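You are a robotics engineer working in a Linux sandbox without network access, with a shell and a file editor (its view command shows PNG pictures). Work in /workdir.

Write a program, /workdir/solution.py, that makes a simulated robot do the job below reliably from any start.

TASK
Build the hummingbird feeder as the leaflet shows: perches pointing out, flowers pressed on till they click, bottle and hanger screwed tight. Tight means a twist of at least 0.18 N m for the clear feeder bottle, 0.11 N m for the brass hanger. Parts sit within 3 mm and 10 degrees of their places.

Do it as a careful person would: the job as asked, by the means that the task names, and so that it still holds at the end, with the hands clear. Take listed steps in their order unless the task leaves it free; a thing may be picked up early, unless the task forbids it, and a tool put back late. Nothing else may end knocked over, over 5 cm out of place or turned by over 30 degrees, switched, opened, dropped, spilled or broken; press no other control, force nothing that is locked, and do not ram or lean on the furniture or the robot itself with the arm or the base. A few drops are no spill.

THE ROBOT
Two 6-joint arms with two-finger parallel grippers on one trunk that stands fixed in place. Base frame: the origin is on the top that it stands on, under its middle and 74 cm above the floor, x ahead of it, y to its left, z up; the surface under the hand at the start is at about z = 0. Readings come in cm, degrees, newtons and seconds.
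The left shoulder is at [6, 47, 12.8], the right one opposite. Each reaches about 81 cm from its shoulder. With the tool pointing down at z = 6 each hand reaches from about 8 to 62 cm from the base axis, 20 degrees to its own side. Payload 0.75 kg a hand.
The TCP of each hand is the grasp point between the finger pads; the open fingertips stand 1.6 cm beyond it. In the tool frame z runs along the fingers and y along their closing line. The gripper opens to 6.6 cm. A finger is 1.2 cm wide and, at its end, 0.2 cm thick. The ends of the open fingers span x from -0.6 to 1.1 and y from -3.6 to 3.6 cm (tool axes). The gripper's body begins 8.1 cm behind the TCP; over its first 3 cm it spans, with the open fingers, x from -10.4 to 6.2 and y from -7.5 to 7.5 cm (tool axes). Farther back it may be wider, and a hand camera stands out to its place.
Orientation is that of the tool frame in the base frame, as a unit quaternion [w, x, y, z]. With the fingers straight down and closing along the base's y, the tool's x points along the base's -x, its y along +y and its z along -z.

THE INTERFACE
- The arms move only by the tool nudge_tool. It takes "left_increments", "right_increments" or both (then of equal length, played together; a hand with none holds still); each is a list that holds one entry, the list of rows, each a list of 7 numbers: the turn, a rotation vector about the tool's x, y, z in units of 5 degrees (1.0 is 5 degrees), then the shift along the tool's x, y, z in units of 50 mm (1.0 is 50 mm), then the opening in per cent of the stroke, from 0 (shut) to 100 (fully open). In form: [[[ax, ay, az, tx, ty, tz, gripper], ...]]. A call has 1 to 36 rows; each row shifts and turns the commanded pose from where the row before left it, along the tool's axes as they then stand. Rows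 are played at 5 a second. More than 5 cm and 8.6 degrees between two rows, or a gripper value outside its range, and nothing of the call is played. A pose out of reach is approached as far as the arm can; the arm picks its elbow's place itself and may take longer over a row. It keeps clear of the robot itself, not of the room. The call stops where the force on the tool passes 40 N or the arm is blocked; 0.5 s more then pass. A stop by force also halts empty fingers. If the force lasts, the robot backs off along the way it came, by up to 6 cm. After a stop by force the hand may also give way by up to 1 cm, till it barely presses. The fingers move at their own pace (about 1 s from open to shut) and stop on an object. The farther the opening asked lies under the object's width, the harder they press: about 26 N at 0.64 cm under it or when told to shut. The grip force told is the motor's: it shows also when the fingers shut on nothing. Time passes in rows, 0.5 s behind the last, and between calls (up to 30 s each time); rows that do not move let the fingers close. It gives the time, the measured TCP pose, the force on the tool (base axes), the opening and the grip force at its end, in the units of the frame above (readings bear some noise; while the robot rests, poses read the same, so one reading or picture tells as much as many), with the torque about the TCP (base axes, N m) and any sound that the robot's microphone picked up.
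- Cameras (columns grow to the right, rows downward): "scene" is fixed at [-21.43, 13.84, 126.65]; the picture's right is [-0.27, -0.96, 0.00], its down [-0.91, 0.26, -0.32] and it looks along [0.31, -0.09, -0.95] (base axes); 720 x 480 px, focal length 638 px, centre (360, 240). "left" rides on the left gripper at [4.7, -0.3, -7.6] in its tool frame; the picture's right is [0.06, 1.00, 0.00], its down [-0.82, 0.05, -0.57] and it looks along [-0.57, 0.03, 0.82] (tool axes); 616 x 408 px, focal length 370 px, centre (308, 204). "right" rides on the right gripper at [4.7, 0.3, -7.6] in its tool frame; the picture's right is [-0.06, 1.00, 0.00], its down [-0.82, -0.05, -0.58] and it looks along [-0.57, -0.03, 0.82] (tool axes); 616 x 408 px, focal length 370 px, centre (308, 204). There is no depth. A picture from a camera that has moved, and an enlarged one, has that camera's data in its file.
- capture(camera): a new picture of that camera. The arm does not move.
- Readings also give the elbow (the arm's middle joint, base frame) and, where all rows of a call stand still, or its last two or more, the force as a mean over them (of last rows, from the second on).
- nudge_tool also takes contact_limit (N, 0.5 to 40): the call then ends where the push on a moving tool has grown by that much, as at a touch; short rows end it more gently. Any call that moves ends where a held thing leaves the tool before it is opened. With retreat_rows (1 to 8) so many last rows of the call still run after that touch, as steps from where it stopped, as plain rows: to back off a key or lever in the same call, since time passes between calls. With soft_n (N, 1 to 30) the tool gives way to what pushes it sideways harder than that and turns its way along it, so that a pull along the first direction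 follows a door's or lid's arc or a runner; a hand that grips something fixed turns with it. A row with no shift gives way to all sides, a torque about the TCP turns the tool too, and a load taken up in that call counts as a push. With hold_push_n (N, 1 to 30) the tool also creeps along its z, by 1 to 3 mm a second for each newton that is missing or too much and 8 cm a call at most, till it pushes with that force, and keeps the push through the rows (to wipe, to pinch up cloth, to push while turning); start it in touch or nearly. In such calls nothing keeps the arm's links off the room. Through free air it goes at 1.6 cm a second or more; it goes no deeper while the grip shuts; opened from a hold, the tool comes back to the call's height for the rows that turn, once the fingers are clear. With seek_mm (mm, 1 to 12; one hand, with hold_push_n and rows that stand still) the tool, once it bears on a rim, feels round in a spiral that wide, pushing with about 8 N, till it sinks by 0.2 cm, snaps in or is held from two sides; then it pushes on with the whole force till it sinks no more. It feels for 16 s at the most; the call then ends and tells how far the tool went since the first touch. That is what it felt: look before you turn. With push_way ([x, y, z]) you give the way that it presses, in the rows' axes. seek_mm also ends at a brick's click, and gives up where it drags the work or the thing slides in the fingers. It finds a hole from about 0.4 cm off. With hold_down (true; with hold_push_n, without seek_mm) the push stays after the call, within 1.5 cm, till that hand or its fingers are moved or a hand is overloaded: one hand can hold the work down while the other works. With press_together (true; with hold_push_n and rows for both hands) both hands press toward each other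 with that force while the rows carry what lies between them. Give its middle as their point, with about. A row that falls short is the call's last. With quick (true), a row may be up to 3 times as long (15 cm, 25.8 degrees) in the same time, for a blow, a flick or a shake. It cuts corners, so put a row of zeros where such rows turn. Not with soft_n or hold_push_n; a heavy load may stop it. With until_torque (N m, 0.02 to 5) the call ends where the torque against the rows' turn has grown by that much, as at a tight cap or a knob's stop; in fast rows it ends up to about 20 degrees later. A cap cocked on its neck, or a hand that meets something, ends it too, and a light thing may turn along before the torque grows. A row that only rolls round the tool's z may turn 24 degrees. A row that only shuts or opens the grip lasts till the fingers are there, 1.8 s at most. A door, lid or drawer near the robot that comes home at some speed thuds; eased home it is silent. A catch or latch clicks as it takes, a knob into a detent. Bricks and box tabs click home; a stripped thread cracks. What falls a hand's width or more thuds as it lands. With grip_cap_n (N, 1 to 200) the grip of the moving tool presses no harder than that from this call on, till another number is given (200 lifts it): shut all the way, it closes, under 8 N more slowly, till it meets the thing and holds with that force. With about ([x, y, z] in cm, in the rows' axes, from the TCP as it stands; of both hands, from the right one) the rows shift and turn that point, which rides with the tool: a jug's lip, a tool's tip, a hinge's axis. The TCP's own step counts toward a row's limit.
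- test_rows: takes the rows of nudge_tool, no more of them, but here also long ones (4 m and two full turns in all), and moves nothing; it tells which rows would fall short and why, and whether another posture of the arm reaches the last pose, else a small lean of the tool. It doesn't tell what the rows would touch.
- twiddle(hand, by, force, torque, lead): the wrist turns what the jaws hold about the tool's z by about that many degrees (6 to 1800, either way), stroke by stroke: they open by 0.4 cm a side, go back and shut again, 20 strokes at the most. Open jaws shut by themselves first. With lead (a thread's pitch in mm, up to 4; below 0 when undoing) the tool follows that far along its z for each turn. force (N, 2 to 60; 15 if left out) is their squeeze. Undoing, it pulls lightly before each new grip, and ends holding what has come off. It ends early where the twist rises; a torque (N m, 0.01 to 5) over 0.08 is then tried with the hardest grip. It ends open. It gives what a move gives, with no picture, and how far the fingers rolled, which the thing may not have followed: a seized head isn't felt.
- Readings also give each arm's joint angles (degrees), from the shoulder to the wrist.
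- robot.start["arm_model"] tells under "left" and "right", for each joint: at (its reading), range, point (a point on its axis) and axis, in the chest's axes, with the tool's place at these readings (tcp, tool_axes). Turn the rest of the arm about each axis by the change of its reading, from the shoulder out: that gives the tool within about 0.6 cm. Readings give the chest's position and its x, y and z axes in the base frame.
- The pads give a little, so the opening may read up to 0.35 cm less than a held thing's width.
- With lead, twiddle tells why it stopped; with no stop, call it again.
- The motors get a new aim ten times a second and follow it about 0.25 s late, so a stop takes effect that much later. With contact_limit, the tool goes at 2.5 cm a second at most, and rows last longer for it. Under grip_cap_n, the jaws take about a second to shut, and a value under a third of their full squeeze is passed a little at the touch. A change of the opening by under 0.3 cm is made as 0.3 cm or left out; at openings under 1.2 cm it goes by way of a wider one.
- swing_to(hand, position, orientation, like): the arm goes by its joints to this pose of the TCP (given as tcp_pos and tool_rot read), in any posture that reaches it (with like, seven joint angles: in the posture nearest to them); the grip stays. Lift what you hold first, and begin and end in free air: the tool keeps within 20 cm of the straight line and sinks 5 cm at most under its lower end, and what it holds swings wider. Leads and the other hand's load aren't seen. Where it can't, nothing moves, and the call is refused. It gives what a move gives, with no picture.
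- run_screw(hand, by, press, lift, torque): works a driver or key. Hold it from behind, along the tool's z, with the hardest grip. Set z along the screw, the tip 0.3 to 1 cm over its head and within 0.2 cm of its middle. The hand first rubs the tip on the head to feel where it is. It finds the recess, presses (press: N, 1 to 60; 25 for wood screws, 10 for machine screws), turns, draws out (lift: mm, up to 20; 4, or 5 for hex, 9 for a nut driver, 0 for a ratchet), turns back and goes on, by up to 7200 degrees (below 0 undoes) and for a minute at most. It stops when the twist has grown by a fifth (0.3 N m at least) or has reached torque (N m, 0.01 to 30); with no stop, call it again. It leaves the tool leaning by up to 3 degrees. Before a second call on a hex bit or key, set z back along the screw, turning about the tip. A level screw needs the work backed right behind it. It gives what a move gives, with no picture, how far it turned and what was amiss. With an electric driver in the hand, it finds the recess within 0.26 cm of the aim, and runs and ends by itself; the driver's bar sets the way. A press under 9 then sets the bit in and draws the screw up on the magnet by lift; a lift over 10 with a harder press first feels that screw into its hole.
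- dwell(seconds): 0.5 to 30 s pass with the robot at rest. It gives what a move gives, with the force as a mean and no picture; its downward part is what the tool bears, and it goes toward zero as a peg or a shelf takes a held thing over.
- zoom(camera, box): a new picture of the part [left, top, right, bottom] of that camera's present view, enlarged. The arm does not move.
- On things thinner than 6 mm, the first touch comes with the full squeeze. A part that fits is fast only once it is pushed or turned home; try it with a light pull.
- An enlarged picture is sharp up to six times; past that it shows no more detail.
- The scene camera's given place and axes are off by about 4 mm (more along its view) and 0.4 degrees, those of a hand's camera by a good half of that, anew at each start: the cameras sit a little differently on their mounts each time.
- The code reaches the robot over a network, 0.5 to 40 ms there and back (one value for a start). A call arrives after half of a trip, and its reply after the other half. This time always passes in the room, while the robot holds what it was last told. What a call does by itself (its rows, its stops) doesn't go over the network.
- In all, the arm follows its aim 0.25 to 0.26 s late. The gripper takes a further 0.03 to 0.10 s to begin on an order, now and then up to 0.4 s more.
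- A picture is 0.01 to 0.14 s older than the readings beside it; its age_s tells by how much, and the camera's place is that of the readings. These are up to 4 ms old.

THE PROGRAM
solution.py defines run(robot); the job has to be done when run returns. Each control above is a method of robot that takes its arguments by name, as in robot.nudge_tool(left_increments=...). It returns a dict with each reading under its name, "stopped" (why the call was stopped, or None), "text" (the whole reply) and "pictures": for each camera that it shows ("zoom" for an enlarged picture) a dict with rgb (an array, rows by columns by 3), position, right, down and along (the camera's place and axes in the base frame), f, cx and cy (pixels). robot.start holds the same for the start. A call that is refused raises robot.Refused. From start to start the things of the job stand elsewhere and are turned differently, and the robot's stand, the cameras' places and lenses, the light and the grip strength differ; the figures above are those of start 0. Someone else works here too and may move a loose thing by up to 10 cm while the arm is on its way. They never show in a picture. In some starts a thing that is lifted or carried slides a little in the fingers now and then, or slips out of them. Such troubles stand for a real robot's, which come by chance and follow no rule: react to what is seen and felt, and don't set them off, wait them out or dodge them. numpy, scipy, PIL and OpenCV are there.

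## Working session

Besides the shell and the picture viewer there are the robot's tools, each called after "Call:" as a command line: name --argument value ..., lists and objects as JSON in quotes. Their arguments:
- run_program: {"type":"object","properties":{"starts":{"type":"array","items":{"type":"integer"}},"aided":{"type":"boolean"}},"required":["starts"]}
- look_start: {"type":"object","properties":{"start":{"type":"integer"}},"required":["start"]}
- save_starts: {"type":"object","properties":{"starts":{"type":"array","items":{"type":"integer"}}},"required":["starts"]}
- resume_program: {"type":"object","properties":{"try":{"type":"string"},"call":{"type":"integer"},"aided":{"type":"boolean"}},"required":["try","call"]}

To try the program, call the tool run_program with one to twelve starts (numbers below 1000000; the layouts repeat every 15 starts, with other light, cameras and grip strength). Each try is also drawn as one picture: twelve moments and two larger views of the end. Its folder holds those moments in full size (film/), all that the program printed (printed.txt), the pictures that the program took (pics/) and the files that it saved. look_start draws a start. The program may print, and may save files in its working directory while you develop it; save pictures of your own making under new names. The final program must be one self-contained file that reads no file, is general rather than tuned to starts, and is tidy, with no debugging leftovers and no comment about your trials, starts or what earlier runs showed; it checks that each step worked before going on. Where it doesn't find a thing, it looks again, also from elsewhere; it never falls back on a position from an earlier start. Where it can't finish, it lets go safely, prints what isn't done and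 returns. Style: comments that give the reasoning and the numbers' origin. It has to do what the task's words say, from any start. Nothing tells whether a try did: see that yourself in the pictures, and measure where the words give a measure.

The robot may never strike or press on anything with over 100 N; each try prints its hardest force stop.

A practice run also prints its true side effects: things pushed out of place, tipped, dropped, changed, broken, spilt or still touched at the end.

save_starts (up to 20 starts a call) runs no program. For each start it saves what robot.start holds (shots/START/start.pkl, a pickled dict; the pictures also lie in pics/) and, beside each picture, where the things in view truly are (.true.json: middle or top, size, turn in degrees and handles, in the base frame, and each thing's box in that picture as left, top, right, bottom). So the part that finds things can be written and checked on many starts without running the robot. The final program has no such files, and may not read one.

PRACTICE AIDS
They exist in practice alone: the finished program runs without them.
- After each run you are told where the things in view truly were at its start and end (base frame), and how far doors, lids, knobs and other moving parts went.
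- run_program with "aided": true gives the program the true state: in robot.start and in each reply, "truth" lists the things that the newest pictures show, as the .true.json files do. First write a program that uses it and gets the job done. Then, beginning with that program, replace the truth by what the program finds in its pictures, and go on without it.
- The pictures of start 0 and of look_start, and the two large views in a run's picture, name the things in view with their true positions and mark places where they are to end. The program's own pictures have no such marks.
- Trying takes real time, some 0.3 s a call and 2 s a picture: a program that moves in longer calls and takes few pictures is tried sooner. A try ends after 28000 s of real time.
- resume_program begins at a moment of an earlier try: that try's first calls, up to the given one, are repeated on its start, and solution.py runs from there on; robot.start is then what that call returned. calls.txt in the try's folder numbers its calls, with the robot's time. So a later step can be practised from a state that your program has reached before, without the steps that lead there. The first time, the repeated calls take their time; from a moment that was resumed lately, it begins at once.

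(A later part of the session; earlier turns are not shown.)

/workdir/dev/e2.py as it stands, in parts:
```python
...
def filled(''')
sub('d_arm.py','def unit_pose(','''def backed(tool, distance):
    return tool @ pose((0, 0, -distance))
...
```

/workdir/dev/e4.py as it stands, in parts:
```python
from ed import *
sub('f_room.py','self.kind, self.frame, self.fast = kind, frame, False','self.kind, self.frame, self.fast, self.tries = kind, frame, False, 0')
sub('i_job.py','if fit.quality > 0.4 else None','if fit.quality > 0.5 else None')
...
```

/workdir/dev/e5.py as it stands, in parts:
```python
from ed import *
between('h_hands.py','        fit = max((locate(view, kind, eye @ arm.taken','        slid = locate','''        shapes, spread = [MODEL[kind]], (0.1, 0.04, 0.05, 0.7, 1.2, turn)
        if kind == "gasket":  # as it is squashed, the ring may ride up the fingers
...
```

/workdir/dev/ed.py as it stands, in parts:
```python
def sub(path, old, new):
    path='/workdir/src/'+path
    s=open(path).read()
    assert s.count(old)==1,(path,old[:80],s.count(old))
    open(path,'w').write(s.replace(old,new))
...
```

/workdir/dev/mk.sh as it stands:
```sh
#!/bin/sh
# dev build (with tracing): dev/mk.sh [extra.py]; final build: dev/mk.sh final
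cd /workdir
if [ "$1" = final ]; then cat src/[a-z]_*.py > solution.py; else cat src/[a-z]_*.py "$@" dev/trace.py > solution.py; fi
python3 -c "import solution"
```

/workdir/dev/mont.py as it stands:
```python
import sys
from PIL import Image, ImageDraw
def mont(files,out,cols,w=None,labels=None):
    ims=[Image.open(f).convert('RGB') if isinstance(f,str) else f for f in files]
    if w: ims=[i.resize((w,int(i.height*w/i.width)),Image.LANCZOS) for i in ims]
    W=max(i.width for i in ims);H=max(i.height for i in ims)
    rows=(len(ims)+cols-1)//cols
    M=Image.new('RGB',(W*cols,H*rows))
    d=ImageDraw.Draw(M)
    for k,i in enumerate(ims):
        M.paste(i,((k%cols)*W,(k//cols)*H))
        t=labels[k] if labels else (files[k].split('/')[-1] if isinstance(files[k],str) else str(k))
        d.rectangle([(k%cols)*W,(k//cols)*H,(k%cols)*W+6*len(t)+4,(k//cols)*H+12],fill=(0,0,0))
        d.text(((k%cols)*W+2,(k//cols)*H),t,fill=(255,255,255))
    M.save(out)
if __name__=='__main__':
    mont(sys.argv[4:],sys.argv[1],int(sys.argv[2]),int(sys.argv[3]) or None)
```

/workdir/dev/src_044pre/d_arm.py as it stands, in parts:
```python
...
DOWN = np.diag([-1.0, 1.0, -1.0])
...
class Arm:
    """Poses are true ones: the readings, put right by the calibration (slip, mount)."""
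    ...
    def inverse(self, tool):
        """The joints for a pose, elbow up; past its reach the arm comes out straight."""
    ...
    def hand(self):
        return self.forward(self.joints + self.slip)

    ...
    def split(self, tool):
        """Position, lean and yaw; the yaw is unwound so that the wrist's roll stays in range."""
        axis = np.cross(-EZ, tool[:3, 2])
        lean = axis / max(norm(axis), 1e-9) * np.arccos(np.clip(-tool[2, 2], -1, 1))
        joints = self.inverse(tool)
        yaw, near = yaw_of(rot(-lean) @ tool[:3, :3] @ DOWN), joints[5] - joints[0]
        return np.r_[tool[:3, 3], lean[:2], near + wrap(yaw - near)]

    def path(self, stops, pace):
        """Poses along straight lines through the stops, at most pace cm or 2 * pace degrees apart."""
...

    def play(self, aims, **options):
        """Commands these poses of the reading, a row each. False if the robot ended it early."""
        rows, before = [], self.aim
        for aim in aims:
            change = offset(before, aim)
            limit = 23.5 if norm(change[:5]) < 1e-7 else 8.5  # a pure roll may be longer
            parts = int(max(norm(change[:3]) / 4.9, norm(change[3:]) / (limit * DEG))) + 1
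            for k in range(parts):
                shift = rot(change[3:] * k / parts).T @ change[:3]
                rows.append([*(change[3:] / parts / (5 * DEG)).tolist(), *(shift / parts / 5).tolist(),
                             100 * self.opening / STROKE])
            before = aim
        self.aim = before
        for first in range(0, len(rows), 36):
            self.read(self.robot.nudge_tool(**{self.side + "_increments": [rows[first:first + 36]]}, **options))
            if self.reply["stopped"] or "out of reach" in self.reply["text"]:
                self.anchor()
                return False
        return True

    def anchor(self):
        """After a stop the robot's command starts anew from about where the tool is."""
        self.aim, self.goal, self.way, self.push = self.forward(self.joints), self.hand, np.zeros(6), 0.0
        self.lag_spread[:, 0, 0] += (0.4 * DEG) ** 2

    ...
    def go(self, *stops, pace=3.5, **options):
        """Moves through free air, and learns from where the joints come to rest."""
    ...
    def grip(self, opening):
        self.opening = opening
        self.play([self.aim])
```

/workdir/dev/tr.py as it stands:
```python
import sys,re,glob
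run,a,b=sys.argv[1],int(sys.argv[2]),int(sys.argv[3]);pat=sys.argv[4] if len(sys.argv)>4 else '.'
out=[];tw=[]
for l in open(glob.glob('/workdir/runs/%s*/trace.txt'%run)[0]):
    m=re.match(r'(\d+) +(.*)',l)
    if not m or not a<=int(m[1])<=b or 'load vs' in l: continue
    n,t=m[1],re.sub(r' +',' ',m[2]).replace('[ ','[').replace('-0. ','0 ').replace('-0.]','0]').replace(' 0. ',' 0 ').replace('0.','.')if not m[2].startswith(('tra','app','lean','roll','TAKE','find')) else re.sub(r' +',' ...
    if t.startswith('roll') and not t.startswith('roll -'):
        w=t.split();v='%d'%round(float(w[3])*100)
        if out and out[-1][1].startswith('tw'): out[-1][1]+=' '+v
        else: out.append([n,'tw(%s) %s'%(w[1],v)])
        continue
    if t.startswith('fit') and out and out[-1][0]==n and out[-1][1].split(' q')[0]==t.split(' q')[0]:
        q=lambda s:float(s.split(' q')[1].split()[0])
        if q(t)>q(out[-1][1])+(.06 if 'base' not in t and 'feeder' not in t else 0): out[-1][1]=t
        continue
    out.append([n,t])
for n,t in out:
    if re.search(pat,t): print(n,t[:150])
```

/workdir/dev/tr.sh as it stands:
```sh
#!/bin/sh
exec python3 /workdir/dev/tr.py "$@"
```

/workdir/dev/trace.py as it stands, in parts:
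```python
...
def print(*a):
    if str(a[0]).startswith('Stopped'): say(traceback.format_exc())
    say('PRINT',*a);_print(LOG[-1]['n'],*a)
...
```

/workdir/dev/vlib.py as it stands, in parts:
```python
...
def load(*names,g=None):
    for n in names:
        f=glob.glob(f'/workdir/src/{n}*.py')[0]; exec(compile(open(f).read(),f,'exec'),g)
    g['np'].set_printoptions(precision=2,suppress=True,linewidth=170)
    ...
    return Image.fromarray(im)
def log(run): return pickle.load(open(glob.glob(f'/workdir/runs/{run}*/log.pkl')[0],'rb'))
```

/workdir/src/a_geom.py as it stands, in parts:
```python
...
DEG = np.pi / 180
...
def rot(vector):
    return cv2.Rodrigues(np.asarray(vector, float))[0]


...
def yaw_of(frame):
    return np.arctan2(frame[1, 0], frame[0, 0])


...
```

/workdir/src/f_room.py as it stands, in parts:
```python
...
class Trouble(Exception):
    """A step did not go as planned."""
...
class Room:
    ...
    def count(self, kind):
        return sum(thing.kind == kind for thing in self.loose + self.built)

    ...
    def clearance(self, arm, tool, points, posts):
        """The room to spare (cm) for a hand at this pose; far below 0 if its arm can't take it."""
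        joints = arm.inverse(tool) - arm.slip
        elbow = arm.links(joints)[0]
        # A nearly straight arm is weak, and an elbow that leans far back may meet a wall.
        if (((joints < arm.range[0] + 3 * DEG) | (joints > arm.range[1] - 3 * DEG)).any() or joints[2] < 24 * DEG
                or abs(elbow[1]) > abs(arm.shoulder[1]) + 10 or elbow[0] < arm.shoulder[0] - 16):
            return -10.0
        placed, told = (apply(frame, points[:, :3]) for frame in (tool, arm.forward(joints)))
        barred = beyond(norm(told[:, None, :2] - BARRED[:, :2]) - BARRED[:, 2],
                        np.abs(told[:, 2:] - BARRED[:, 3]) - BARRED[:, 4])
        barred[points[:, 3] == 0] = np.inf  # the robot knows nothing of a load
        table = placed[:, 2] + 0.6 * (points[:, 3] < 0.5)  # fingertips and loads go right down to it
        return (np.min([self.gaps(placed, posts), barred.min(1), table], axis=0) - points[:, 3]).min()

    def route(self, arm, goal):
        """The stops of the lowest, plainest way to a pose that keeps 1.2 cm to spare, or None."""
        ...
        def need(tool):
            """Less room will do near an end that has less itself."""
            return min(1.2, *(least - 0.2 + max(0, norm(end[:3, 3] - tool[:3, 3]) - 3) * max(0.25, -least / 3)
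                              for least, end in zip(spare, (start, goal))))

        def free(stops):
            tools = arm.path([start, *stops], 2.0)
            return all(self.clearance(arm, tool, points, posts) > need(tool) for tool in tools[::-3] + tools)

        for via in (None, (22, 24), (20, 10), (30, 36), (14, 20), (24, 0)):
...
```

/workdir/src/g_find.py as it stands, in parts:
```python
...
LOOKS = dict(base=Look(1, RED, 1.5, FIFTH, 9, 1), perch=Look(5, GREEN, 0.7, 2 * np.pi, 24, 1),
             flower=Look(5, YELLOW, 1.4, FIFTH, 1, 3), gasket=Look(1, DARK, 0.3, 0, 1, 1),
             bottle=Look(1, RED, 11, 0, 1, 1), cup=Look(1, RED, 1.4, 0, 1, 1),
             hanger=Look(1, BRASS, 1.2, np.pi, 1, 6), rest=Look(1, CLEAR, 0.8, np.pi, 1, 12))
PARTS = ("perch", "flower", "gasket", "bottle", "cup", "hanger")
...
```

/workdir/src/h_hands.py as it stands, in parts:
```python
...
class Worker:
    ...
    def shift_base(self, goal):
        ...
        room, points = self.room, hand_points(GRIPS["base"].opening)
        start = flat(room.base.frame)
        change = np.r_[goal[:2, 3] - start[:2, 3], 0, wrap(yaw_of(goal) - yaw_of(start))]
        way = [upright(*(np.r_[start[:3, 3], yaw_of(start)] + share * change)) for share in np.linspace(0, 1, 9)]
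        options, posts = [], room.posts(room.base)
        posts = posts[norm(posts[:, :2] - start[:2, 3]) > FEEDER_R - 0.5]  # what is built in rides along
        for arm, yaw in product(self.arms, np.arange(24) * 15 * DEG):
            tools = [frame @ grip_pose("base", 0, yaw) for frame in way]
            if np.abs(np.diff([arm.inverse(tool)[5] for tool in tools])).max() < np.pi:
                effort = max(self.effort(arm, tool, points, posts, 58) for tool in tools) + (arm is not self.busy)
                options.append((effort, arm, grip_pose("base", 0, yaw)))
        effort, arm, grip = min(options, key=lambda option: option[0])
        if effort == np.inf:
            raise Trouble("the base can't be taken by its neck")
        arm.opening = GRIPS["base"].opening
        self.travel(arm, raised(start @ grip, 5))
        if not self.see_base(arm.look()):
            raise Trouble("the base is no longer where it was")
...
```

```bash
cd /workdir/dev; python3 - <<'E'
from vlib import *
L=log('047_start137');S=log('045_start137')[0]['r']['arm_model']['right'];print(S['range'])
for e in L[19:]:
    if e['call']=='nudge_tool' and 'right_increments' in e['kw']:
        r=e['r'];print(e['n'],len(e['kw']['right_increments'][0]),r['right_joint angles'],r['right_tcp_pos'],[l for l in r['text'].split('\n') if 'right joints allow' in l][0][-16:])
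E
```

```text
[[-175.0, 175.0], [-104.0, 70.0], [0.0, 0.0], [2.0, 178.0], [-175.0, 175.0], [-105.0, 126.0], [-175.0, 175.0]]
20 36 [45.1, -34.2, 0.0, 146.5, 46.0, 37.6, 69.7] [19.04, -21.47, 15.78]  [100.0, -240.0]
21 36 [90.7, -8.4, 0.0, 143.9, -109.5, 9.6, 2.1] [8.65, -9.82, 8.68]  [170.0, -180.0]
22 10 [97.1, 0.3, 0.0, 139.4, -117.9, 15.2, -48.3] [5.69, -6.89, 6.74]  [220.0, -120.0]
24 3 [94.0, 6.7, 0.0, 137.0, -127.1, 15.6, -38.4] [7.36, -5.64, 4.13]  [210.0, -140.0]
25 6 [93.5, 10.3, 0.0, 135.3, -133.4, 16.5, -32.3] [7.56, -4.6, 2.88]  [210.0, -140.0]
26 6 [93.2, 10.5, 0.0, 135.4, -135.4, 16.6, -30.7] [7.63, -4.66, 2.74]  [200.0, -140.0]
27 7 [92.9, 12.2, 0.0, 134.5, -136.5, 16.8, -29.5] [7.8, -4.25, 2.07]  [200.0, -140.0]
28 1 [93.0, 12.2, 0.0, 134.4, -137.2, 16.8, -28.5] [7.67, -4.14, 2.17]  [200.0, -140.0]
29 4 [93.9, 5.4, 0.0, 138.3, -127.9, 15.5, -38.5] [7.46, -6.27, 4.33]  [210.0, -140.0]
31 36 [60.8, -27.6, 0.0, 150.7, -126.3, -16.6, 174.2] [16.95, -17.98, 12.47] f: [0.0, -350.0]
32 2 [60.3, -27.6, 0.0, 150.8, -126.3, -16.6, 174.4] [17.17, -18.1, 12.42] f: [0.0, -350.0]
33 4 [59.4, -28.3, 0.0, 150.7, -126.9, -17.5, 175.1] [17.41, -18.3, 12.71] f: [0.0, -350.0]
34 18 [59.4, -28.8, 0.0, 150.6, -127.0, -17.5, 175.5] [17.4, -18.28, 13.02] f: [0.0, -350.0]
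36 13 [54.7, -19.4, 0.0, 164.7, -75.9, -20.7, 49.1] [14.76, -22.77, 4.09]  [120.0, -120.0]
37 5 [59.1, -8.7, 0.0, 162.8, -50.1, -23.2, 24.7] [14.67, -20.7, 2.06]  [150.0, -200.0]
38 6 [59.3, -7.3, 0.0, 162.7, -48.2, -24.1, 22.4] [14.62, -20.54, 1.78]  [150.0, -190.0]
39 2 [59.3, -7.3, 0.0, 162.7, -48.5, -23.9, 22.8] [14.61, -20.59, 1.73]  [150.0, -190.0]
40 1 [59.3, -7.4, 0.0, 162.7, -49.0, -23.7, 23.4] [14.59, -20.64, 1.66]  [150.0, -190.0]
41 4 [52.5, -26.5, 0.0, 165.6, -93.7, -23.4, 66.2] [13.83, -23.79, 5.4]  [110.0, -110.0]
43 1 [52.5, -26.5, 0.0, 165.7, -93.7, -23.4, 66.1] [13.82, -23.8, 5.39]  [110.0, -110.0]
44 4 [40.5, -45.2, 0.0, 165.5, -125.6, -39.4, 93.9] [13.32, -27.22, 8.9] : [80.0, -120.0]
45 31 [51.0, -26.1, 0.0, 129.9, -175.1, -57.7, 85.6] [22.26, -24.61, 16.31] : [90.0, -260.0]
46 2 [51.0, -25.1, 0.0, 129.8, -175.2, -57.9, 84.9] [22.32, -24.59, 15.93] : [90.0, -260.0]
47 1 [51.0, -25.1, 0.0, 129.8, -175.2, -57.9, 84.9] [22.33, -24.59, 15.93] : [90.0, -260.0]
48 4 [50.3, -28.7, 0.0, 123.8, -175.4, -68.7, 84.8] [21.63, -25.85, 20.18] : [90.0, -260.0]
49 12 [50.2, -28.0, 0.0, 123.2, -175.1, -68.7, 82.3] [21.81, -25.57, 20.23] : [90.0, -250.0]
50 2 [49.9, -28.0, 0.0, 123.2, -175.2, -68.7, 82.0] [21.94, -25.63, 20.25] : [90.0, -250.0]
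51 1 [49.9, -28.0, 0.0, 123.2, -175.2, -68.7, 82.0] [21.94, -25.63, 20.25] : [90.0, -250.0]
52 4 [48.6, -31.2, 0.0, 116.1, -175.4, -78.5, 81.2] [21.45, -27.1, 25.13] : [90.0, -250.0]
53 8 [48.6, -31.2, 0.0, 115.8, -175.4, -78.5, 81.2] [21.49, -27.05, 25.31] : [90.0, -250.0]
54 26 [2.3, -22.8, 0.0, 101.0, -175.4, -102.7, 167.5] [28.83, -44.53, 28.94] f: [0.0, -340.0]
```

```bash
cd /workdir/dev; cat t22.py; python3 - <<'E'
from vlib import *
import numpy as np
for r in sorted(glob.glob('/workdir/runs/04[2356]_*')):
    L=pickle.load(open(r+'/log.pkl','rb'))
    J=np.array([e['r'][s+'_joint angles'] for e in L if e['call']=='nudge_tool' for s in ('left','right')])
    print(r[-12:].replace('_start',':'),'%.0f/%.0f'%(J[:,5].min(),abs(J[:,4]).max()),end='  ')
E
```

```text
from replay import *
import sys
B=restore('042_start125',261);room=B.room
room.loose=[];room.built=[];room.base.frame=upright(30,-10);room.rest=None;room.leaflet=None
def can(kind,x,y,yaw):
    frame=upright(x,y,0,yaw);posts=room.posts();points=hand_points(GRIPS[kind].opening);arm=B.arms[int(y<0)]
    for pitch in GRIPS[kind].pitches:
        if any(B.effort(arm,f@grip_pose(kind,pitch),points,posts,rise=0)<np.inf for f in turns_of(kind,frame)): return '.'
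    for cost,g in any_grips(kind,frame):
        if B.effort(arm,frame@g,points,posts,rise=0)<np.inf: return '%d'%min(9,cost)
    return 'X'
kind=sys.argv[1];r=dict(flower=1.4,perch=1.1,cup=2.7,hanger=1.3,bottle=2.8)[kind]
for name,c,R,angs in (('turret',(6,47),10.3,range(-150,31,15)),('mast',(0,0),5,range(0,136,15))):
    print(kind,name,list(angs))
    for gap in (0,.5,1,2,3):
        print('  gap',gap,' '.join(can(kind,*(np.r_[c,0]+(R+r+gap)*heading(a*DEG))[:2],a*DEG+(0 if kind!='perch' else .7)) for a in angs))
042:112 40/22  042:117 39/38  042:120 42/21  042:121 35/25  042:122 36/22  042:123 38/45  042:124 43/21  042:125 42/23  042:126 15/48  042:131 39/33  043:125 31/29  043:127 38/22  043:128 36/21  043:129 28/28  043:130 22/43  043:132 40/38  043:133 24/25  043:134 38/22  043:141 16/49  045:134 36/22  045:135 42/21  045:136 33/25  045:137 36/22  045:138 37/46  045:139 44/21  045:140 42/35  045:142 40/23  045:143 36/21  045:144 29/22  046:137 36/35  046:145 22/43  046:146 39/34  046:147 39/38  046:148 25/23  046:149 37/23  046:150 43/21  046:151 33/25  046:152 36/35  046:153 38/46  
```

```bash
cd /workdir/dev; python3 t22.py flower > /tmp/before.txt; python3 - <<'E'
from ed import *
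sub('f_room.py',"""        # A nearly straight arm is weak, and an elbow that leans far back may meet a wall.
        if (((joints < arm.range[0] + 3 * DEG) | (joints > arm.range[1] - 3 * DEG)).any() or joints[2] < 24 * DEG
                or abs(elbow[1]) > abs(arm.shoulder[1]) + 10 or elbow[0] < arm.shoulder[0] - 16):
""","""        # A nearly straight arm is weak, a nearly straight wrist may flip over, and an
        # elbow that leans far back may meet a wall.
        if (((joints < arm.range[0] + 3 * DEG) | (joints > arm.range[1] - 3 * DEG)).any()
                or joints[2] < 24 * DEG or joints[4] < 12 * DEG
                or abs(elbow[1]) > abs(arm.shoulder[1]) + 10 or elbow[0] < arm.shoulder[0] - 16):
""")
sub('f_room.py',"""            return all(self.clearance(arm, tool, points, posts) > need(tool) for tool in tools[::-3] + tools)
""","""            return (all(self.clearance(arm, tool, points, posts) > need(tool) for tool in tools[::-3] + tools)
                    and arm.unbroken([start, *tools]))
""")
sub('d_arm.py',"""        yaw, near = yaw_of(rot(-lean) @ tool[:3, :3] @ DOWN), joints[5] - joints[0]
""","""        yaw, near = yaw_of(rot(-lean) @ tool[:3, :3] @ DOWN), joints[5] + joints[3] * np.cos(joints[4]) - joints[0]
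""")
sub('d_arm.py',"""    def play(self, aims, **options):""","""    def unbroken(self, tools):
        \"\"\"Whether the arm can go through these poses without a joint leaping from one end to the other.\"\"\"
        return np.abs(np.diff([self.inverse(tool) for tool in tools], axis=0)).max() < np.pi

    def play(self, aims, **options):""")
sub('h_hands.py',"""            if np.abs(np.diff([arm.inverse(tool)[5] for tool in tools])).max() < np.pi:
""","""            if arm.unbroken(tools):
""")
E
python3 t22.py flower > /tmp/after.txt; paste /tmp/before.txt /tmp/after.txt | cut -c1-130; python3 res.py 045_start137 294 gasket
```

```text
flower turret [-150, -135, -120, -105, -90, -75, -60, -45, -30, -15, 0, 15, 30]	flower turret [-150, -135, -120, -105, -90, -75, -
  gap 0 3 3 3 3 3 3 3 3 3 3 3 3 3	  gap 0 3 3 3 3 3 3 3 3 3 3 3 3 3
  gap 0.5 . . . . . . . . . . . . .	  gap 0.5 . . . . . . . . . . . . .
  gap 1 . . . . . . . . . . . . .	  gap 1 . . . . . . . . . . . . .
  gap 2 . . . . . . . . . . . . .	  gap 2 . . . . . . . . . . . . .
  gap 3 . . . . . . . . . . . . .	  gap 3 . . . . . . . . . . . . .
flower mast [0, 15, 30, 45, 60, 75, 90, 105, 120, 135]	flower mast [0, 15, 30, 45, 60, 75, 90, 105, 120, 135]
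  gap 0 X X X X X X X X X X	  gap 0 X X X X X X X X X X
  gap 0.5 3 3 3 . . . . . . .	  gap 0.5 3 3 3 . . . . . . .
  gap 1 . . . . . . . . . .	  gap 1 . . . . . . . . . .
  gap 2 . . . . . . . . . .	  gap 2 . . . . . . . . . .
  gap 3 . . . . . . . . . .	  gap 3 . . . . . . . . . .
```

Call:
resume_program --try "045_start137" --call 306

```text
start 137: the program ran to its end; ended at 586 s after 54 calls; force stops 0; side effects: none; picture: runs/048_start137/film.png
truly, at the start (base frame, cm): feeder base middle [20.1, 4.9, 2.0], turned -105.0 degrees; green perch middle [18.6, 21.5, 0.8], turned -102.0 degrees; green perch middle [10.0, 33.8, 0.8], turned -109.0 degrees; green perch middle [31.1, 36.9, 0.8], turned -79.0 degrees; green perch middle [27.3, 20.1, 0.8], turned -49.0 degrees; green perch middle [18.6, 34.7, 0.8], turned -118.0 degrees; black gasket middle [4.0, -11.8, 2.0], turned -103.0 degrees; red ant guard cup middle [1.8, -23.4, 1.0], turned -57.0 degrees; yellow flower middle [-1.5, 13.6, 0.8], turned -98.0 degrees; yellow flower middle [2.8, 18.5, 0.8], turned -89.0 degrees; yellow flower middle [4.3, 33.4, 0.8], turned -80.0 degrees; yellow flower middle [9.4, 19.8, 0.8], turned -66.0 degrees; yellow flower middle [13.4, 27.7, 0.8], turned -77.0 degrees; clear feeder bottle middle [24.1, -18.1, 7.1], turned -91.0 degrees; brass hanger middle [-1.4, -30.6, 2.1], turned -80.0 degrees; leaflet middle [47.5, 6.8, 13.3], turned -76.0 degrees
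truly, at the end (base frame, cm): feeder base middle [19.6, -3.8, 2.0], turned -106.0 degrees; green perch middle [19.7, 4.7, 1.6], turned 92.0 degrees; green perch middle [25.4, -10.8, 1.6], turned -52.0 degrees; green perch middle [28.2, -1.0, 1.6], turned 20.0 degrees; green perch middle [11.8, -1.6, 1.6], turned 164.0 degrees; green perch middle [15.2, -11.2, 1.6], turned -124.0 degrees; black gasket middle [20.2, -4.0, 2.4], turned -104.0 degrees; red ant guard cup middle [1.8, -23.4, 1.0], turned -57.0 degrees; yellow flower middle [17.5, -7.8, 3.0], turned -106.0 degrees; yellow flower middle [15.6, -2.7, 3.0], turned -178.0 degrees; yellow flower middle [22.9, -7.6, 3.0], turned -34.0 degrees; yellow flower middle [19.9, 0.6, 3.0], turned 40.0 degrees; yellow flower middle [24.4, -2.4, 3.0], turned 38.0 degrees; clear feeder bottle middle [24.1, -18.1, 7.1], turned -91.0 degrees; brass hanger middle [-1.4, -30.6, 2.1], turned -80.0 degrees
54 Not built in: 1 x bottle, 1 x cup, 1 x hanger.
```

```bash
cd /workdir/dev
cat > inj.py <<'E'

# ---- stress test: lets parts fall in mid-carry
_travel0=Worker.travel
_INJ={}
def _travel(s,A,goal):
    if not _INJ:
        st=A.robot.start;rng=_INJ['rng']=np.random.default_rng(int(abs(st['left_ft_force'][0])*100+abs(st['right_ft_force'][1])*1000+st['pictures']['scene']['rgb'].sum()%9973))
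        _INJ['plan']={k:int(rng.integers(LOOKS[k].count)) for k in rng.choice(PARTS,3,replace=False)}
    plan,rng=_INJ['plan'],_INJ['rng']
    if A.load and A.opening==0 and A.load.kind in plan and s.room.count(A.load.kind)<LOOKS[A.load.kind].count:
        k=A.load.kind;plan[k]-=1
        if plan[k]<0:
            del plan[k];stops=s.room.route(A,goal)
            if stops:
                tools=A.path([A.hand,*stops],3.5);i=int(rng.integers(max(1,len(tools)-2)))
                A.go(*tools[:i+1]);A.opening=min(6.6,A.width+.9);A.go(*tools[i+1:i+3] or tools[-1:],pace=4.5);A.grip(0);A.anchor();s.tried=(A,goal)
                raise Trouble('INJ %s %s'%(k,A.hand[:3,3].round()))
    return _travel0(s,A,goal)
Worker.travel=_travel
E
cd ..; dev/mk.sh dev/inj.py
```

```text
(no output)
```

Call:
run_program --starts '[0,1,3,4,5,8,10,13]' --aided true

```text
start 0: the program ran to its end; ended at 1251 s after 790 calls; force stops 0; side effects: none; picture: runs/049_start0/film.png
truly, at the start (base frame, cm): feeder base middle [17.6, 4.3, 2.0], turned -81.0 degrees; green perch middle [18.2, 21.4, 0.8], turned -127.0 degrees; green perch middle [20.5, 30.3, 0.8], turned -82.0 degrees; green perch middle [19.7, 37.2, 0.8], turned -117.0 degrees; green perch middle [25.6, 22.0, 0.8], turned -97.0 degrees; green perch middle [27.3, 30.9, 0.8], turned -88.0 degrees; black gasket middle [4.1, -14.1, 2.0], turned -96.0 degrees; red ant guard cup middle [17.8, -24.1, 1.0], turned -79.0 degrees; yellow flower middle [4.1, 16.2, 0.8], turned -125.0 degrees; yellow flower middle [10.9, 30.8, 0.8], turned -80.0 degrees; yellow flower middle [-2.5, 32.1, 0.8], turned -96.0 degrees; yellow flower middle [3.9, 21.7, 0.8], turned -123.0 degrees; yellow flower middle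 [1.5, 27.5, 0.8], turned -105.0 degrees; clear feeder bottle middle [19.0, -15.3, 7.1], turned -120.0 degrees; brass hanger middle [5.0, -30.2, 2.1], turned -73.0 degrees; leaflet middle [43.6, 15.5, 13.3], turned -85.0 degrees
truly, at the end (base frame, cm): feeder base middle [17.9, -1.5, 2.0], turned -119.0 degrees; green perch middle [22.0, -9.6, 1.6], turned -65.0 degrees; green perch middle [26.9, -0.7, 1.6], turned 7.0 degrees; green perch middle [10.7, 2.4, 1.6], turned 151.0 degrees; green perch middle [19.9, 6.7, 1.6], turned 79.0 degrees; green perch middle [12.0, -7.7, 1.6], turned -137.0 degrees; black gasket middle [18.4, -1.8, 2.4], turned -142.0 degrees; red ant guard cup middle [18.3, -1.7, 14.8], turned -129.0 degrees; yellow flower middle [14.3, 0.5, 3.0], turned 97.0 degrees; yellow flower middle [19.2, 2.8, 3.0], turned 97.0 degrees; yellow flower middle [14.9, -4.9, 3.0], turned -119.0 degrees; yellow flower middle [22.9, -1.2, 3.0], turned 25.0 degrees; yellow flower middle [20.3, -5.9, 3.0], turned -119.0 degrees; clear feeder bottle middle [18.3, -1.8, 9.7], turned -156.0 degrees; brass hanger middle [18.3, -1.8, 17.9], turned -12.0 degrees; leaflet middle [43.6, 15.5, 13.3], turned -85.0 degrees
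215 Trouble: INJ flower [ 8. 20.  6.].
485 Trouble: INJ cup [ 18. -15.  16.].
518 Trouble: the cup does not stand yet.
590 Trouble: INJ hanger [ 12. -16.  13.].
790 The feeder is built.

start 1: the program ran to its end; ended at 734 s after 437 calls; force stops 0; side effects: none; picture: runs/049_start1/film.png
truly, at the start (base frame, cm): feeder base middle [17.4, 4.5, 2.0], turned -60.0 degrees; green perch middle [16.7, 22.0, 0.8], turned -88.0 degrees; green perch middle [18.1, 29.4, 0.8], turned -83.0 degrees; green perch middle [10.8, 31.7, 0.8], turned -89.0 degrees; green perch middle [32.6, 16.9, 0.8], turned -71.0 degrees; green perch middle [33.7, 25.4, 0.8], turned -117.0 degrees; black gasket middle [-0.2, -15.4, 2.0], turned -108.0 degrees; red ant guard cup middle [22.5, -24.5, 1.0], turned -104.0 degrees; yellow flower middle [-1.3, 21.5, 0.8], turned -71.0 degrees; yellow flower middle [3.4, 24.3, 0.8], turned -89.0 degrees; yellow flower middle [2.0, 30.3, 0.8], turned -81.0 degrees; yellow flower middle [3.0, 14.4, 0.8], turned -91.0 degrees; yellow flower middle [9.9, 22.9, 0.8], turned -88.0 degrees; clear feeder bottle middle [30.0, -15.7, 7.1], turned -67.0 degrees; leaflet middle [48.8, -11.6, 13.3], turned -92.0 degrees; gasket rest middle [-0.2, -15.4, 0.9], turned -108.0 degrees
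truly, at the end (base frame, cm): feeder base middle [17.2, 5.4, 2.0], turned -135.0 degrees; green perch middle [26.1, 3.6, 1.6], turned -9.0 degrees; green perch middle [18.8, -3.5, 1.6], turned -81.0 degrees; green perch middle [11.5, 11.2, 1.6], turned 135.0 degrees; green perch middle [21.5, 12.7, 1.6], turned 63.0 degrees; green perch middle [9.8, 1.1, 1.6], turned -153.0 degrees; black gasket middle [-0.2, -15.4, 2.0], turned -108.0 degrees; red ant guard cup middle [22.5, -24.5, 1.0], turned -104.0 degrees; yellow flower middle [22.1, 4.3, 3.0], turned 10.0 degrees; yellow flower middle [14.3, 8.3, 3.0], turned 153.0 degrees; yellow flower middle [-3.0, 31.1, 1.1], turned -101.0 degrees; yellow flower middle [19.7, 9.1, 3.0], turned 8.0 degrees; yellow flower middle [13.4, 2.9, 3.0], turned -135.0 degrees; clear feeder bottle middle [30.0, -15.7, 7.1], turned -67.0 degrees
187 Trouble: the perch is not seen on its seat.
335 Trouble: INJ flower [ 6. 24.  9.].
353 Trouble: the left arm was stopped: out of reach.
361 Trouble: the left arm was stopped: out of reach.
369 Trouble: the left arm was stopped: out of reach.
377 Trouble: the left arm was stopped: out of reach.
383 Trouble: the left arm was stopped: out of reach.
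391 Trouble: the left arm was stopped: out of reach.
399 Trouble: the left arm was stopped: out of reach.
407 Trouble: the left arm was stopped: out of reach.
415 Trouble: the left arm was stopped: out of reach.
423 Trouble: the left arm was stopped: out of reach.
431 Trouble: the left arm was stopped: out of reach.
436 Stopped: Trouble('the flower could not be built in')
437 Not built in: 1 x flower, 1 x gasket, 1 x bottle, 1 x cup, 1 x hanger.

start 3: the program ran to its end; ended at 1316 s after 788 calls; force stops 0; side effects: none; picture: runs/049_start3/film.png
truly, at the start (base frame, cm): feeder base middle [17.4, 5.7, 2.0], turned -114.0 degrees; green perch middle [21.0, 21.4, 0.8], turned -98.0 degrees; green perch middle [18.1, 29.5, 0.8], turned -88.0 degrees; green perch middle [25.4, 36.8, 0.8], turned -59.0 degrees; green perch middle [31.8, 21.6, 0.8], turned -95.0 degrees; green perch middle [30.2, 28.7, 0.8], turned -86.0 degrees; black gasket middle [3.3, -18.2, 2.0], turned -69.0 degrees; red ant guard cup middle [14.7, -30.7, 1.0], turned -95.0 degrees; yellow flower middle [3.2, 9.0, 0.8], turned -104.0 degrees; yellow flower middle [3.7, 19.7, 0.8], turned -94.0 degrees; yellow flower middle [-0.6, 24.9, 0.8], turned -67.0 degrees; yellow flower middle [11.4, 19.9, 0.8], turned -82.0 degrees; yellow flower middle [10.5, 28.7, 0.8], turned -116.0 degrees; clear feeder bottle middle [20.3, -20.0, 7.1], turned -68.0 degrees; brass hanger middle [6.8, -30.2, 2.1], turned -98.0 degrees; leaflet middle [51.5, -7.1, 13.3], turned -88.0 degrees
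truly, at the end (base frame, cm): feeder base middle [19.0, -3.8, 2.0], turned -129.0 degrees; green perch middle [12.6, 1.3, 1.6], turned 141.0 degrees; green perch middle [22.5, 4.0, 1.6], turned 69.0 degrees; green perch middle [28.1, -4.4, 1.6], turned -3.0 degrees; green perch middle [21.8, -12.4, 1.6], turned -75.0 degrees; green perch middle [12.2, -8.9, 1.6], turned -147.0 degrees; red ant guard cup middle [19.5, -4.1, 14.8], turned 22.0 degrees; yellow flower middle [20.6, -8.5, 3.0], turned -129.0 degrees; yellow flower middle [24.0, -4.3, 3.0], turned 16.0 degrees; yellow flower middle [15.6, -6.6, 3.0], turned -55.0 degrees; yellow flower middle [15.8, -1.2, 3.0], turned 159.0 degrees; yellow flower middle [21.0, 0.2, 3.0], turned -58.0 degrees; clear feeder bottle middle [19.4, -4.1, 9.7], turned -77.0 degrees; brass hanger middle [19.4, -4.1, 17.9], turned 165.0 degrees
107 Trouble: INJ perch [16.  8.  9.].
374 Trouble: INJ gasket [11. -9.  7.].
570 Trouble: the right arm was stopped: stopped in row 4 (right hand): the held thing left the tool; the commanded pose is now the measured one.
598 Trouble: INJ hanger [ 20. -10.  17.].
788 The feeder is built.

start 4: the program ran to its end; ended at 1008 s after 617 calls; force stops 0; side effects: none; picture: runs/049_start4/film.png
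truly, at the start (base frame, cm): feeder base middle [16.5, 5.2, 2.0], turned -75.0 degrees; green perch middle [16.7, 22.3, 0.8], turned -106.0 degrees; green perch middle [18.7, 29.7, 0.8], turned -82.0 degrees; green perch middle [12.1, 34.3, 0.8], turned -100.0 degrees; green perch middle [35.3, 20.6, 0.8], turned -104.0 degrees; green perch middle [30.1, 28.9, 0.8], turned -74.0 degrees; black gasket middle [2.8, -11.0, 2.0], turned -58.0 degrees; red ant guard cup middle [21.8, -25.3, 1.0], turned -100.0 degrees; yellow flower middle [-1.3, 11.0, 0.8], turned -66.0 degrees; yellow flower middle [0.6, 19.6, 0.8], turned -93.0 degrees; yellow flower middle [1.1, 25.9, 0.8], turned -105.0 degrees; yellow flower middle [7.4, 19.8, 0.8], turned -89.0 degrees; yellow flower middle [6.2, 25.3, 0.8], turned -94.0 degrees; clear feeder bottle middle [23.7, -13.6, 7.1], turned -102.0 degrees; brass hanger middle [6.5, -28.5, 2.1], turned -62.0 degrees; leaflet middle [47.7, -8.1, 13.3], turned -83.0 degrees
truly, at the end (base frame, cm): feeder base middle [18.3, 0.9, 2.0], turned -134.0 degrees; green perch middle [22.4, 8.4, 1.6], turned 67.0 degrees; green perch middle [27.3, -0.7, 1.6], turned -10.0 degrees; green perch middle [12.4, 6.5, 1.6], turned 136.0 degrees; green perch middle [11.1, -3.6, 1.6], turned -152.0 degrees; green perch middle [20.3, -8.0, 1.6], turned -80.0 degrees; black gasket middle [18.7, 0.6, 2.4], turned -34.0 degrees; red ant guard cup middle [21.8, -25.3, 1.0], turned -100.0 degrees; yellow flower middle [19.5, -4.0, 3.0], turned 11.0 degrees; yellow flower middle [20.7, 4.7, 3.0], turned 84.0 degrees; yellow flower middle [14.6, -1.6, 3.0], turned 154.0 degrees; yellow flower middle [15.4, 3.7, 3.0], turned -62.0 degrees; yellow flower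 middle [23.3, -0.1, 3.0], turned 10.0 degrees; clear feeder bottle middle [34.7, -1.0, 2.8], turned -165.0 degrees; brass hanger middle [6.5, -28.5, 2.1], turned -62.0 degrees
84 Trouble: INJ perch [19. 18.  6.].
253 Trouble: INJ flower [10. 11.  7.].
390 Trouble: the flower did not click.
534 Trouble: INJ bottle [19.  0. 17.].
561 Trouble: there is no free way for the left arm.
566 Trouble: there is no free way for the left arm.
571 Trouble: there is no free way for the left arm.
576 Trouble: there is no free way for the left arm.
581 Trouble: there is no free way for the left arm.
586 Trouble: there is no free way for the left arm.
591 Trouble: there is no free way for the left arm.
596 Trouble: there is no free way for the left arm.
601 Trouble: there is no free way for the left arm.
606 Trouble: there is no free way for the left arm.
611 Trouble: there is no free way for the left arm.
616 Stopped: Trouble('the bottle could not be built in')
617 Not built in: 1 x bottle, 1 x cup, 1 x hanger.

start 5: the program ran to its end; ended at 1352 s after 831 calls; force stops 0; side effects: none; picture: runs/049_start5/film.png
truly, at the start (base frame, cm): feeder base middle [17.0, 5.4, 2.0], turned -76.0 degrees; green perch middle [18.8, 21.4, 0.8], turned -119.0 degrees; green perch middle [15.4, 31.2, 0.8], turned -93.0 degrees; green perch middle [21.0, 39.5, 0.8], turned -68.0 degrees; green perch middle [34.8, 21.6, 0.8], turned -116.0 degrees; green perch middle [27.7, 22.7, 0.8], turned -76.0 degrees; black gasket middle [3.1, -17.2, 2.0], turned -60.0 degrees; yellow flower middle [2.4, 20.6, 0.8], turned -115.0 degrees; yellow flower middle [2.9, 27.2, 0.8], turned -93.0 degrees; yellow flower middle [4.8, 35.4, 0.8], turned -96.0 degrees; yellow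 flower middle [-1.0, 12.7, 0.8], turned -75.0 degrees; yellow flower middle [10.4, 22.2, 0.8], turned -87.0 degrees; clear feeder bottle middle [19.4, -11.3, 7.1], turned -66.0 degrees; brass hanger middle [18.2, -18.8, 2.1], turned -75.0 degrees; leaflet middle [43.1, -7.1, 13.3], turned -91.0 degrees
truly, at the end (base frame, cm): feeder base middle [18.3, 2.9, 2.0], turned -83.0 degrees; green perch middle [15.1, 10.8, 1.6], turned 115.0 degrees; green perch middle [17.2, -5.6, 1.6], turned -101.0 degrees; green perch middle [10.2, 1.9, 1.6], turned -173.0 degrees; green perch middle [25.1, 8.9, 1.6], turned 43.0 degrees; red ant guard cup middle [18.8, 2.9, 14.8], turned -171.0 degrees; yellow flower middle [17.9, -1.6, 3.0], turned -83.0 degrees; yellow flower middle [22.9, 0.7, 3.0], turned -10.0 degrees; yellow flower middle [16.9, 7.1, 3.0], turned -84.0 degrees; yellow flower middle [14.3, 2.4, 3.0], turned -11.0 degrees; yellow flower middle [22.2, 6.1, 3.0], turned 62.0 degrees; clear feeder bottle middle [18.8, 2.9, 9.7], turned 178.0 degrees; brass hanger middle [18.8, 2.9, 17.9], turned 27.0 degrees
98 Trouble: the fingers missed the perch.
186 Trouble: INJ perch [23. 16.  7.].
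382 Trouble: INJ gasket [  7. -11.   7.].
463 Trouble: INJ bottle [18. -4. 17.].
831 The feeder is built.

start 8: the program ran to its end; ended at 2487 s after 1250 calls; force stops 0; side effects: hf moat on the floor; picture: runs/049_start8/film.png
truly, at the start (base frame, cm): feeder base middle [15.5, -2.8, 2.0], turned 87.0 degrees; green perch middle [3.7, -12.3, 0.8], turned 93.0 degrees; green perch middle [11.2, -28.6, 0.8], turned 95.0 degrees; green perch middle [17.5, -38.0, 0.8], turned 105.0 degrees; green perch middle [6.8, -19.7, 0.8], turned 120.0 degrees; green perch middle [4.4, -32.5, 0.8], turned 98.0 degrees; black gasket middle [25.7, 15.6, 2.0], turned 100.0 degrees; red ant guard cup middle [20.9, 31.7, 1.0], turned 105.0 degrees; yellow flower middle [27.8, -15.4, 0.8], turned 81.0 degrees; yellow flower middle [31.4, -25.7, 0.8], turned 87.0 degrees; yellow flower middle [32.2, -20.2, 0.8], turned 95.0 degrees; yellow flower middle [17.7, -15.7, 0.8], turned 106.0 degrees; yellow flower middle [19.4, -24.4, 0.8], turned 105.0 degrees; clear feeder bottle middle [14.8, 18.3, 7.1], turned 86.0 degrees; brass hanger middle [27.4, 29.6, 2.1], turned 97.0 degrees; gasket rest middle [25.7, 15.6, 0.9], turned 100.0 degrees
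truly, at the end (base frame, cm): feeder base middle [18.9, 0.0, 2.0], turned -132.0 degrees; green perch middle [21.1, -8.8, 1.6], turned -78.0 degrees; green perch middle [12.9, 5.4, 1.6], turned 138.0 degrees; green perch middle [27.9, -1.3, 1.6], turned -6.0 degrees; green perch middle [22.9, 7.5, 1.6], turned 66.0 degrees; green perch middle [11.8, -4.7, 1.6], turned -150.0 degrees; yellow flower middle [20.3, -4.9, 3.0], turned -60.0 degrees; yellow flower middle [23.9, -0.9, 3.0], turned 84.0 degrees; yellow flower middle [15.3, -2.7, 3.0], turned -134.0 degrees; yellow flower middle [21.2, 3.8, 3.0], turned 84.0 degrees; yellow flower middle [15.9, 2.7, 3.0], turned -133.0 degrees; clear feeder bottle middle [19.3, -0.4, 9.7], turned 65.0 degrees; brass hanger middle [27.4, 29.6, 2.1], turned 97.0 degrees; gasket rest middle [25.9, 15.6, 0.9], turned 100.0 degrees
409 Trouble: INJ gasket [18.  2.  8.].
576 Trouble: INJ cup [20. 12. 17.].
609 Trouble: the cup does not stand yet.
654 Trouble: the cup is no longer where it was.
746 Trouble: no cup is to be found.
795 Trouble: no cup is to be found.
848 Trouble: the cup is no longer where it was.
899 Trouble: the cup is no longer where it was.
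950 Trouble: the cup is no longer where it was.
1000 Trouble: the cup is no longer where it was.
1097 Trouble: the cup is no longer where it was.
1148 Trouble: the cup is no longer where it was.
1201 Trouble: the cup is no longer where it was.
1249 Stopped: Trouble('the cup could not be built in')
1250 Not built in: 1 x cup, 1 x hanger.

start 10: the program ran to its end; ended at 3278 s after 1406 calls; force stops 0; side effects: none; picture: runs/049_start10/film.png
truly, at the start (base frame, cm): feeder base middle [16.1, 7.1, 2.0], turned -98.0 degrees; green perch middle [18.3, 21.9, 0.8], turned -94.0 degrees; green perch middle [20.8, 28.5, 0.8], turned -74.0 degrees; green perch middle [22.5, 39.8, 0.8], turned -66.0 degrees; green perch middle [27.1, 20.7, 0.8], turned -79.0 degrees; green perch middle [38.5, 25.0, 0.8], turned -67.0 degrees; black gasket middle [9.1, -9.8, 2.0], turned -104.0 degrees; red ant guard cup middle [9.8, -21.6, 1.0], turned -87.0 degrees; yellow flower middle [-0.3, 9.9, 0.8], turned -69.0 degrees; yellow flower middle [3.6, 26.3, 0.8], turned -120.0 degrees; yellow flower middle [9.9, 34.5, 0.8], turned -115.0 degrees; yellow flower middle [4.0, 20.9, 0.8], turned -93.0 degrees; yellow flower middle [8.9, 24.6, 0.8], turned -83.0 degrees; clear feeder bottle middle [17.8, -19.3, 7.1], turned -103.0 degrees; brass hanger middle [-1.1, -23.5, 2.1], turned -99.0 degrees; leaflet middle [45.1, -7.8, 13.3], turned -103.0 degrees
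truly, at the end (base frame, cm): feeder base middle [21.8, 0.8, 2.0], turned -179.0 degrees; green perch middle [30.0, 3.1, 1.6], turned 19.0 degrees; green perch middle [27.1, -6.6, 1.6], turned -53.0 degrees; green perch middle [21.6, 8.9, 1.6], turned 91.0 degrees; green perch middle [16.9, -6.9, 1.6], turned -125.0 degrees; green perch middle [13.5, 2.7, 1.6], turned 163.0 degrees; red ant guard cup middle [21.8, 0.2, 14.8], turned -8.0 degrees; yellow flower middle [24.6, -3.4, 3.0], turned 109.0 degrees; yellow flower middle [21.7, 4.8, 3.0], turned 110.0 degrees; yellow flower middle [26.2, 1.7, 3.0], turned -34.0 degrees; yellow flower middle [17.4, 1.6, 3.0], turned -179.0 degrees; yellow flower middle [19.2, -3.5, 3.0], turned -179.0 degrees; clear feeder bottle middle [21.8, 0.2, 9.7], turned -135.0 degrees; brass hanger middle [21.8, 0.2, 18.1], turned 124.0 degrees
152 Trouble: the perch is not seen on its seat.
202 Trouble: the perch is not seen on its seat.
252 Trouble: INJ flower [14. 18.  6.].
554 Trouble: INJ cup [17. -9. 18.].
618 Trouble: INJ hanger [  8. -13.  12.].
691 Trouble: the hanger is not on its seat.
822 Trouble: no hanger is to be found.
886 Trouble: no hanger is to be found.
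957 Trouble: no hanger is to be found.
1025 Trouble: no hanger is to be found.
1082 Trouble: no hanger is to be found.
1154 Trouble: no hanger is to be found.
1216 Trouble: no hanger is to be found.
1278 Trouble: no hanger is to be found.
1344 Trouble: no hanger is to be found.
1400 Trouble: the hanger is out of reach.
1405 Stopped: Trouble('the hanger could not be built in')
1406 Not built in: 1 x hanger.

start 13: the program ran to its end; ended at 578 s after 354 calls; force stops 0; side effects: none; picture: runs/049_start13/film.png
truly, at the start (base frame, cm): feeder base middle [14.4, 5.9, 2.0], turned -89.0 degrees; green perch middle [27.1, 17.0, 0.8], turned -89.0 degrees; green perch middle [26.8, 34.3, 0.8], turned -72.0 degrees; clear feeder bottle middle [18.3, -7.9, 7.1], turned -91.0 degrees
truly, at the end (base frame, cm): feeder base middle [16.7, 13.2, 2.0], turned -111.0 degrees; green perch middle [11.7, 6.2, 1.6], turned -129.0 degrees; green perch middle [9.1, 16.1, 1.6], turned 156.0 degrees; green perch middle [22.0, 5.6, 1.8], turned -57.0 degrees; green perch middle [25.5, 15.3, 1.6], turned 15.0 degrees; black gasket middle [8.1, -8.1, 2.0], turned -81.0 degrees; yellow flower middle [2.3, 10.1, 0.8], turned -122.0 degrees; yellow flower middle [14.3, 9.4, 3.0], turned -110.0 degrees; yellow flower middle [3.4, 33.6, 0.8], turned -108.0 degrees; yellow flower middle [8.6, 32.9, 0.8], turned 75.0 degrees; yellow flower middle [19.7, 9.1, 3.0], turned -39.0 degrees; clear feeder bottle middle [18.3, -7.9, 7.1], turned -91.0 degrees
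59 Trouble: the perch is no longer where it was.
187 Trouble: the base is no longer where it was.
282 Trouble: INJ flower [11. 18.  9.].
298 Trouble: the flower is out of reach.
303 Trouble: the flower is out of reach.
308 Trouble: the flower is out of reach.
313 Trouble: the flower is out of reach.
318 Trouble: the flower is out of reach.
323 Trouble: the flower is out of reach.
328 Trouble: the flower is out of reach.
333 Trouble: the flower is out of reach.
338 Trouble: the flower is out of reach.
343 Trouble: the flower is out of reach.
348 Trouble: the flower is out of reach.
353 Stopped: Trouble('the flower could not be built in')
354 Not built in: 3 x flower, 1 x gasket, 1 x bottle, 1 x cup, 1 x hanger.
```

```bash
cd /workdir
dev/tr.sh 049_start1 335 372 | cut -c1-250 | grep -vE "fit base"
```

```text
335 grip 6.6 w 6.59 .1
337 travel left p[16.7 12.6 23.2] e[0.4 0.9 -0.5] F[-1. -0.1 4.6] w6.59 yaw -210
338 ADD flower cpu 86
338 SHIFT flower
338 PRINT Trouble: the flower is out of reach.
338 RECOVER
340 grip 6.6 w 6.59 .0
342 travel left p[16.6 12.6 23.2] e[-0.3 0.8 -0.6] F[0.5 0.1 3.6] w6.59 yaw -210
343 ADD flower cpu 88
343 SHIFT flower
343 PRINT Trouble: the flower is out of reach.
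343 RECOVER
345 grip 6.6 w 6.59 .0
347 travel left p[16.7 12.5 23.3] e[0.8 -0.5 0.7] F[0.5 -0.1 4.6] w6.59 yaw -210
348 ADD flower cpu 89
348 SHIFT flower
348 PRINT Trouble: the flower is out of reach.
348 RECOVER
350 grip 6.6 w 6.59 .3
352 travel left p[16.8 12.6 23.3] e[1.9 0.5 0.1] F[-0.8 -0.6 5. ] w6.59 yaw -210
353 Traceback (most recent call last):
353 PRINT Stopped: Trouble('the flower could not be built in')
354 travel left p[29.9 46.9 29.5] e[-1.3 -1.2 -4.6] F[-5. -0.2 -6.2] w6.59 yaw 0
354 PRINT Not built in: 3 x flower, 1 x gasket, 1 x bottle, 1 x cup, 1 x hanger.
354 END cpu 91
```

```bash
cd /workdir; dev/tr.sh 049_start10 618 700 | cut -c1-170 | grep -vE "travel|blobs" | tail -50
```

```text
618 RECOVER
620 grip 3.2 w 3.18 .2
623 fit feeder1 q.71 [-.2 .3 -.2 .1 0 -.2]
623 SEARCH hanger [8.5 -13.27 11.94]
629 find hanger (4.0 -18.1)
635 anyhow hanger 3 [4. -18. .8] -> [3.98 -18.05 .04] tilt 0 9s
635 fit hanger q.94 [.2 -.3 .2 .2 .1 0 ]
635 truth [('hanger', [4.1, -17.9, 2.1], 0)]
635 ADD hanger cpu 107
635 TAKE hanger right [3.98 -18.05] pitch 0 lean 0
637 fit hanger q.86 [.4 -.3 0 0 0 .2]
639 approach x1 p[4.1 -17.9 2.7] e[0.6 0.8 -0.3] F[-1.2 1.7 4.1] w3.99
640 lean 0 p[4.1 -17.9 2.1] e[0.6 0.8 -0. ] F[0.7 2.4 5.1] w3.99
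641 grip 0 w 2.27 33.1
643 fit hanger q.85 [.8 0 .9 -.1 .9 -.1]
645 fit hanger q.46 [1.1 0 .7 0 .5 -.5]
645 fit feeder1 q.72 [.1 -.4 -.2 0 0 -.1]
645 miss .11
649 approach x4 p[22.1 -0.1 19. ] e[0.4 0. -0.4] F[6.5 19.5 4.7] w2.27
650 fit hanger q.42 [1.8 .1 .3 .5 -2. 0 ]
650 fit feeder1 q.71 [-.1 0 -.4 0 0 .1]
650 miss .08
651 approach x1 p[22.1 -0.1 19.1] e[0.3 0.1 0. ] F[6.9 17.8 4.5] w2.27
652 fit hanger q.43 [. 0 0 0 -.2 0 ]
652 fit feeder1 q.75 [.1 .2 -.3 0 . 0 ]
652 miss .02
653 lean 0 p[22.2 -0.1 18.4] e[0.8 0. 1.1] F[5.9 17. 4.4] w2.27
654 lean 6 p[22.2 -0.2 18.1] e[0.8 -0.9 -1.3] F[3.72 11.63 1.63] w2.27
655 tw(20) 1 -2 -1
659 grip 3.2 w 3.18 .1
661 fit feeder1 q.76 [-2.3 -2.9 -.4 .1 .1 .6]
661 fit hanger q.68 [.4 .1 3.2 -.3 0 -.3]
661 ADD hanger cpu 112
664 fit feeder1 q.70 [-.1 .7 -.4 0 -.1 .1]
664 fit hanger q.67 [-.1 1.4 2.4 -.9 -.4 -.7]
667 approach x2 p[21.8 -0.2 18.1] e[-0.3 -0.7 -0.2] F[4. -16.3 3.3] w3.99
668 grip 0 w 2.27 33.1
669 lean 6 p[21.7 -0.2 18.1] e[-0.7 -0.5 -0.1] F[5.52 -15.52 6.38] w2.27
670 tw(20) -3 2 0 2 0 0 2 2 -3 -2 -2 0 2 -1 0 2
687 grip 3.2 w 3.18 .0
689 fit feeder1 q.74 [-2.1 .9 0 0 0 -15.8]
689 fit hanger q.65 [-.2 1.7 3. -.2 -.2 18.5]
689 ADD hanger cpu 114
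691 fit feeder1 q.64 [.2 .5 -.3 .1 .1 -.2]
691 fit hanger q.65 [-.1 -1.9 2.4 1.2 -.3 -2.8]
691 PRINT Trouble: the hanger is not on its seat.
691 RECOVER
693 grip 4.0 w 3.99 .0
696 fit feeder1 q.68 [.3 -.6 -.7 0 0 .1]
696 SEARCH hanger [21.88 .12 22.39]
```

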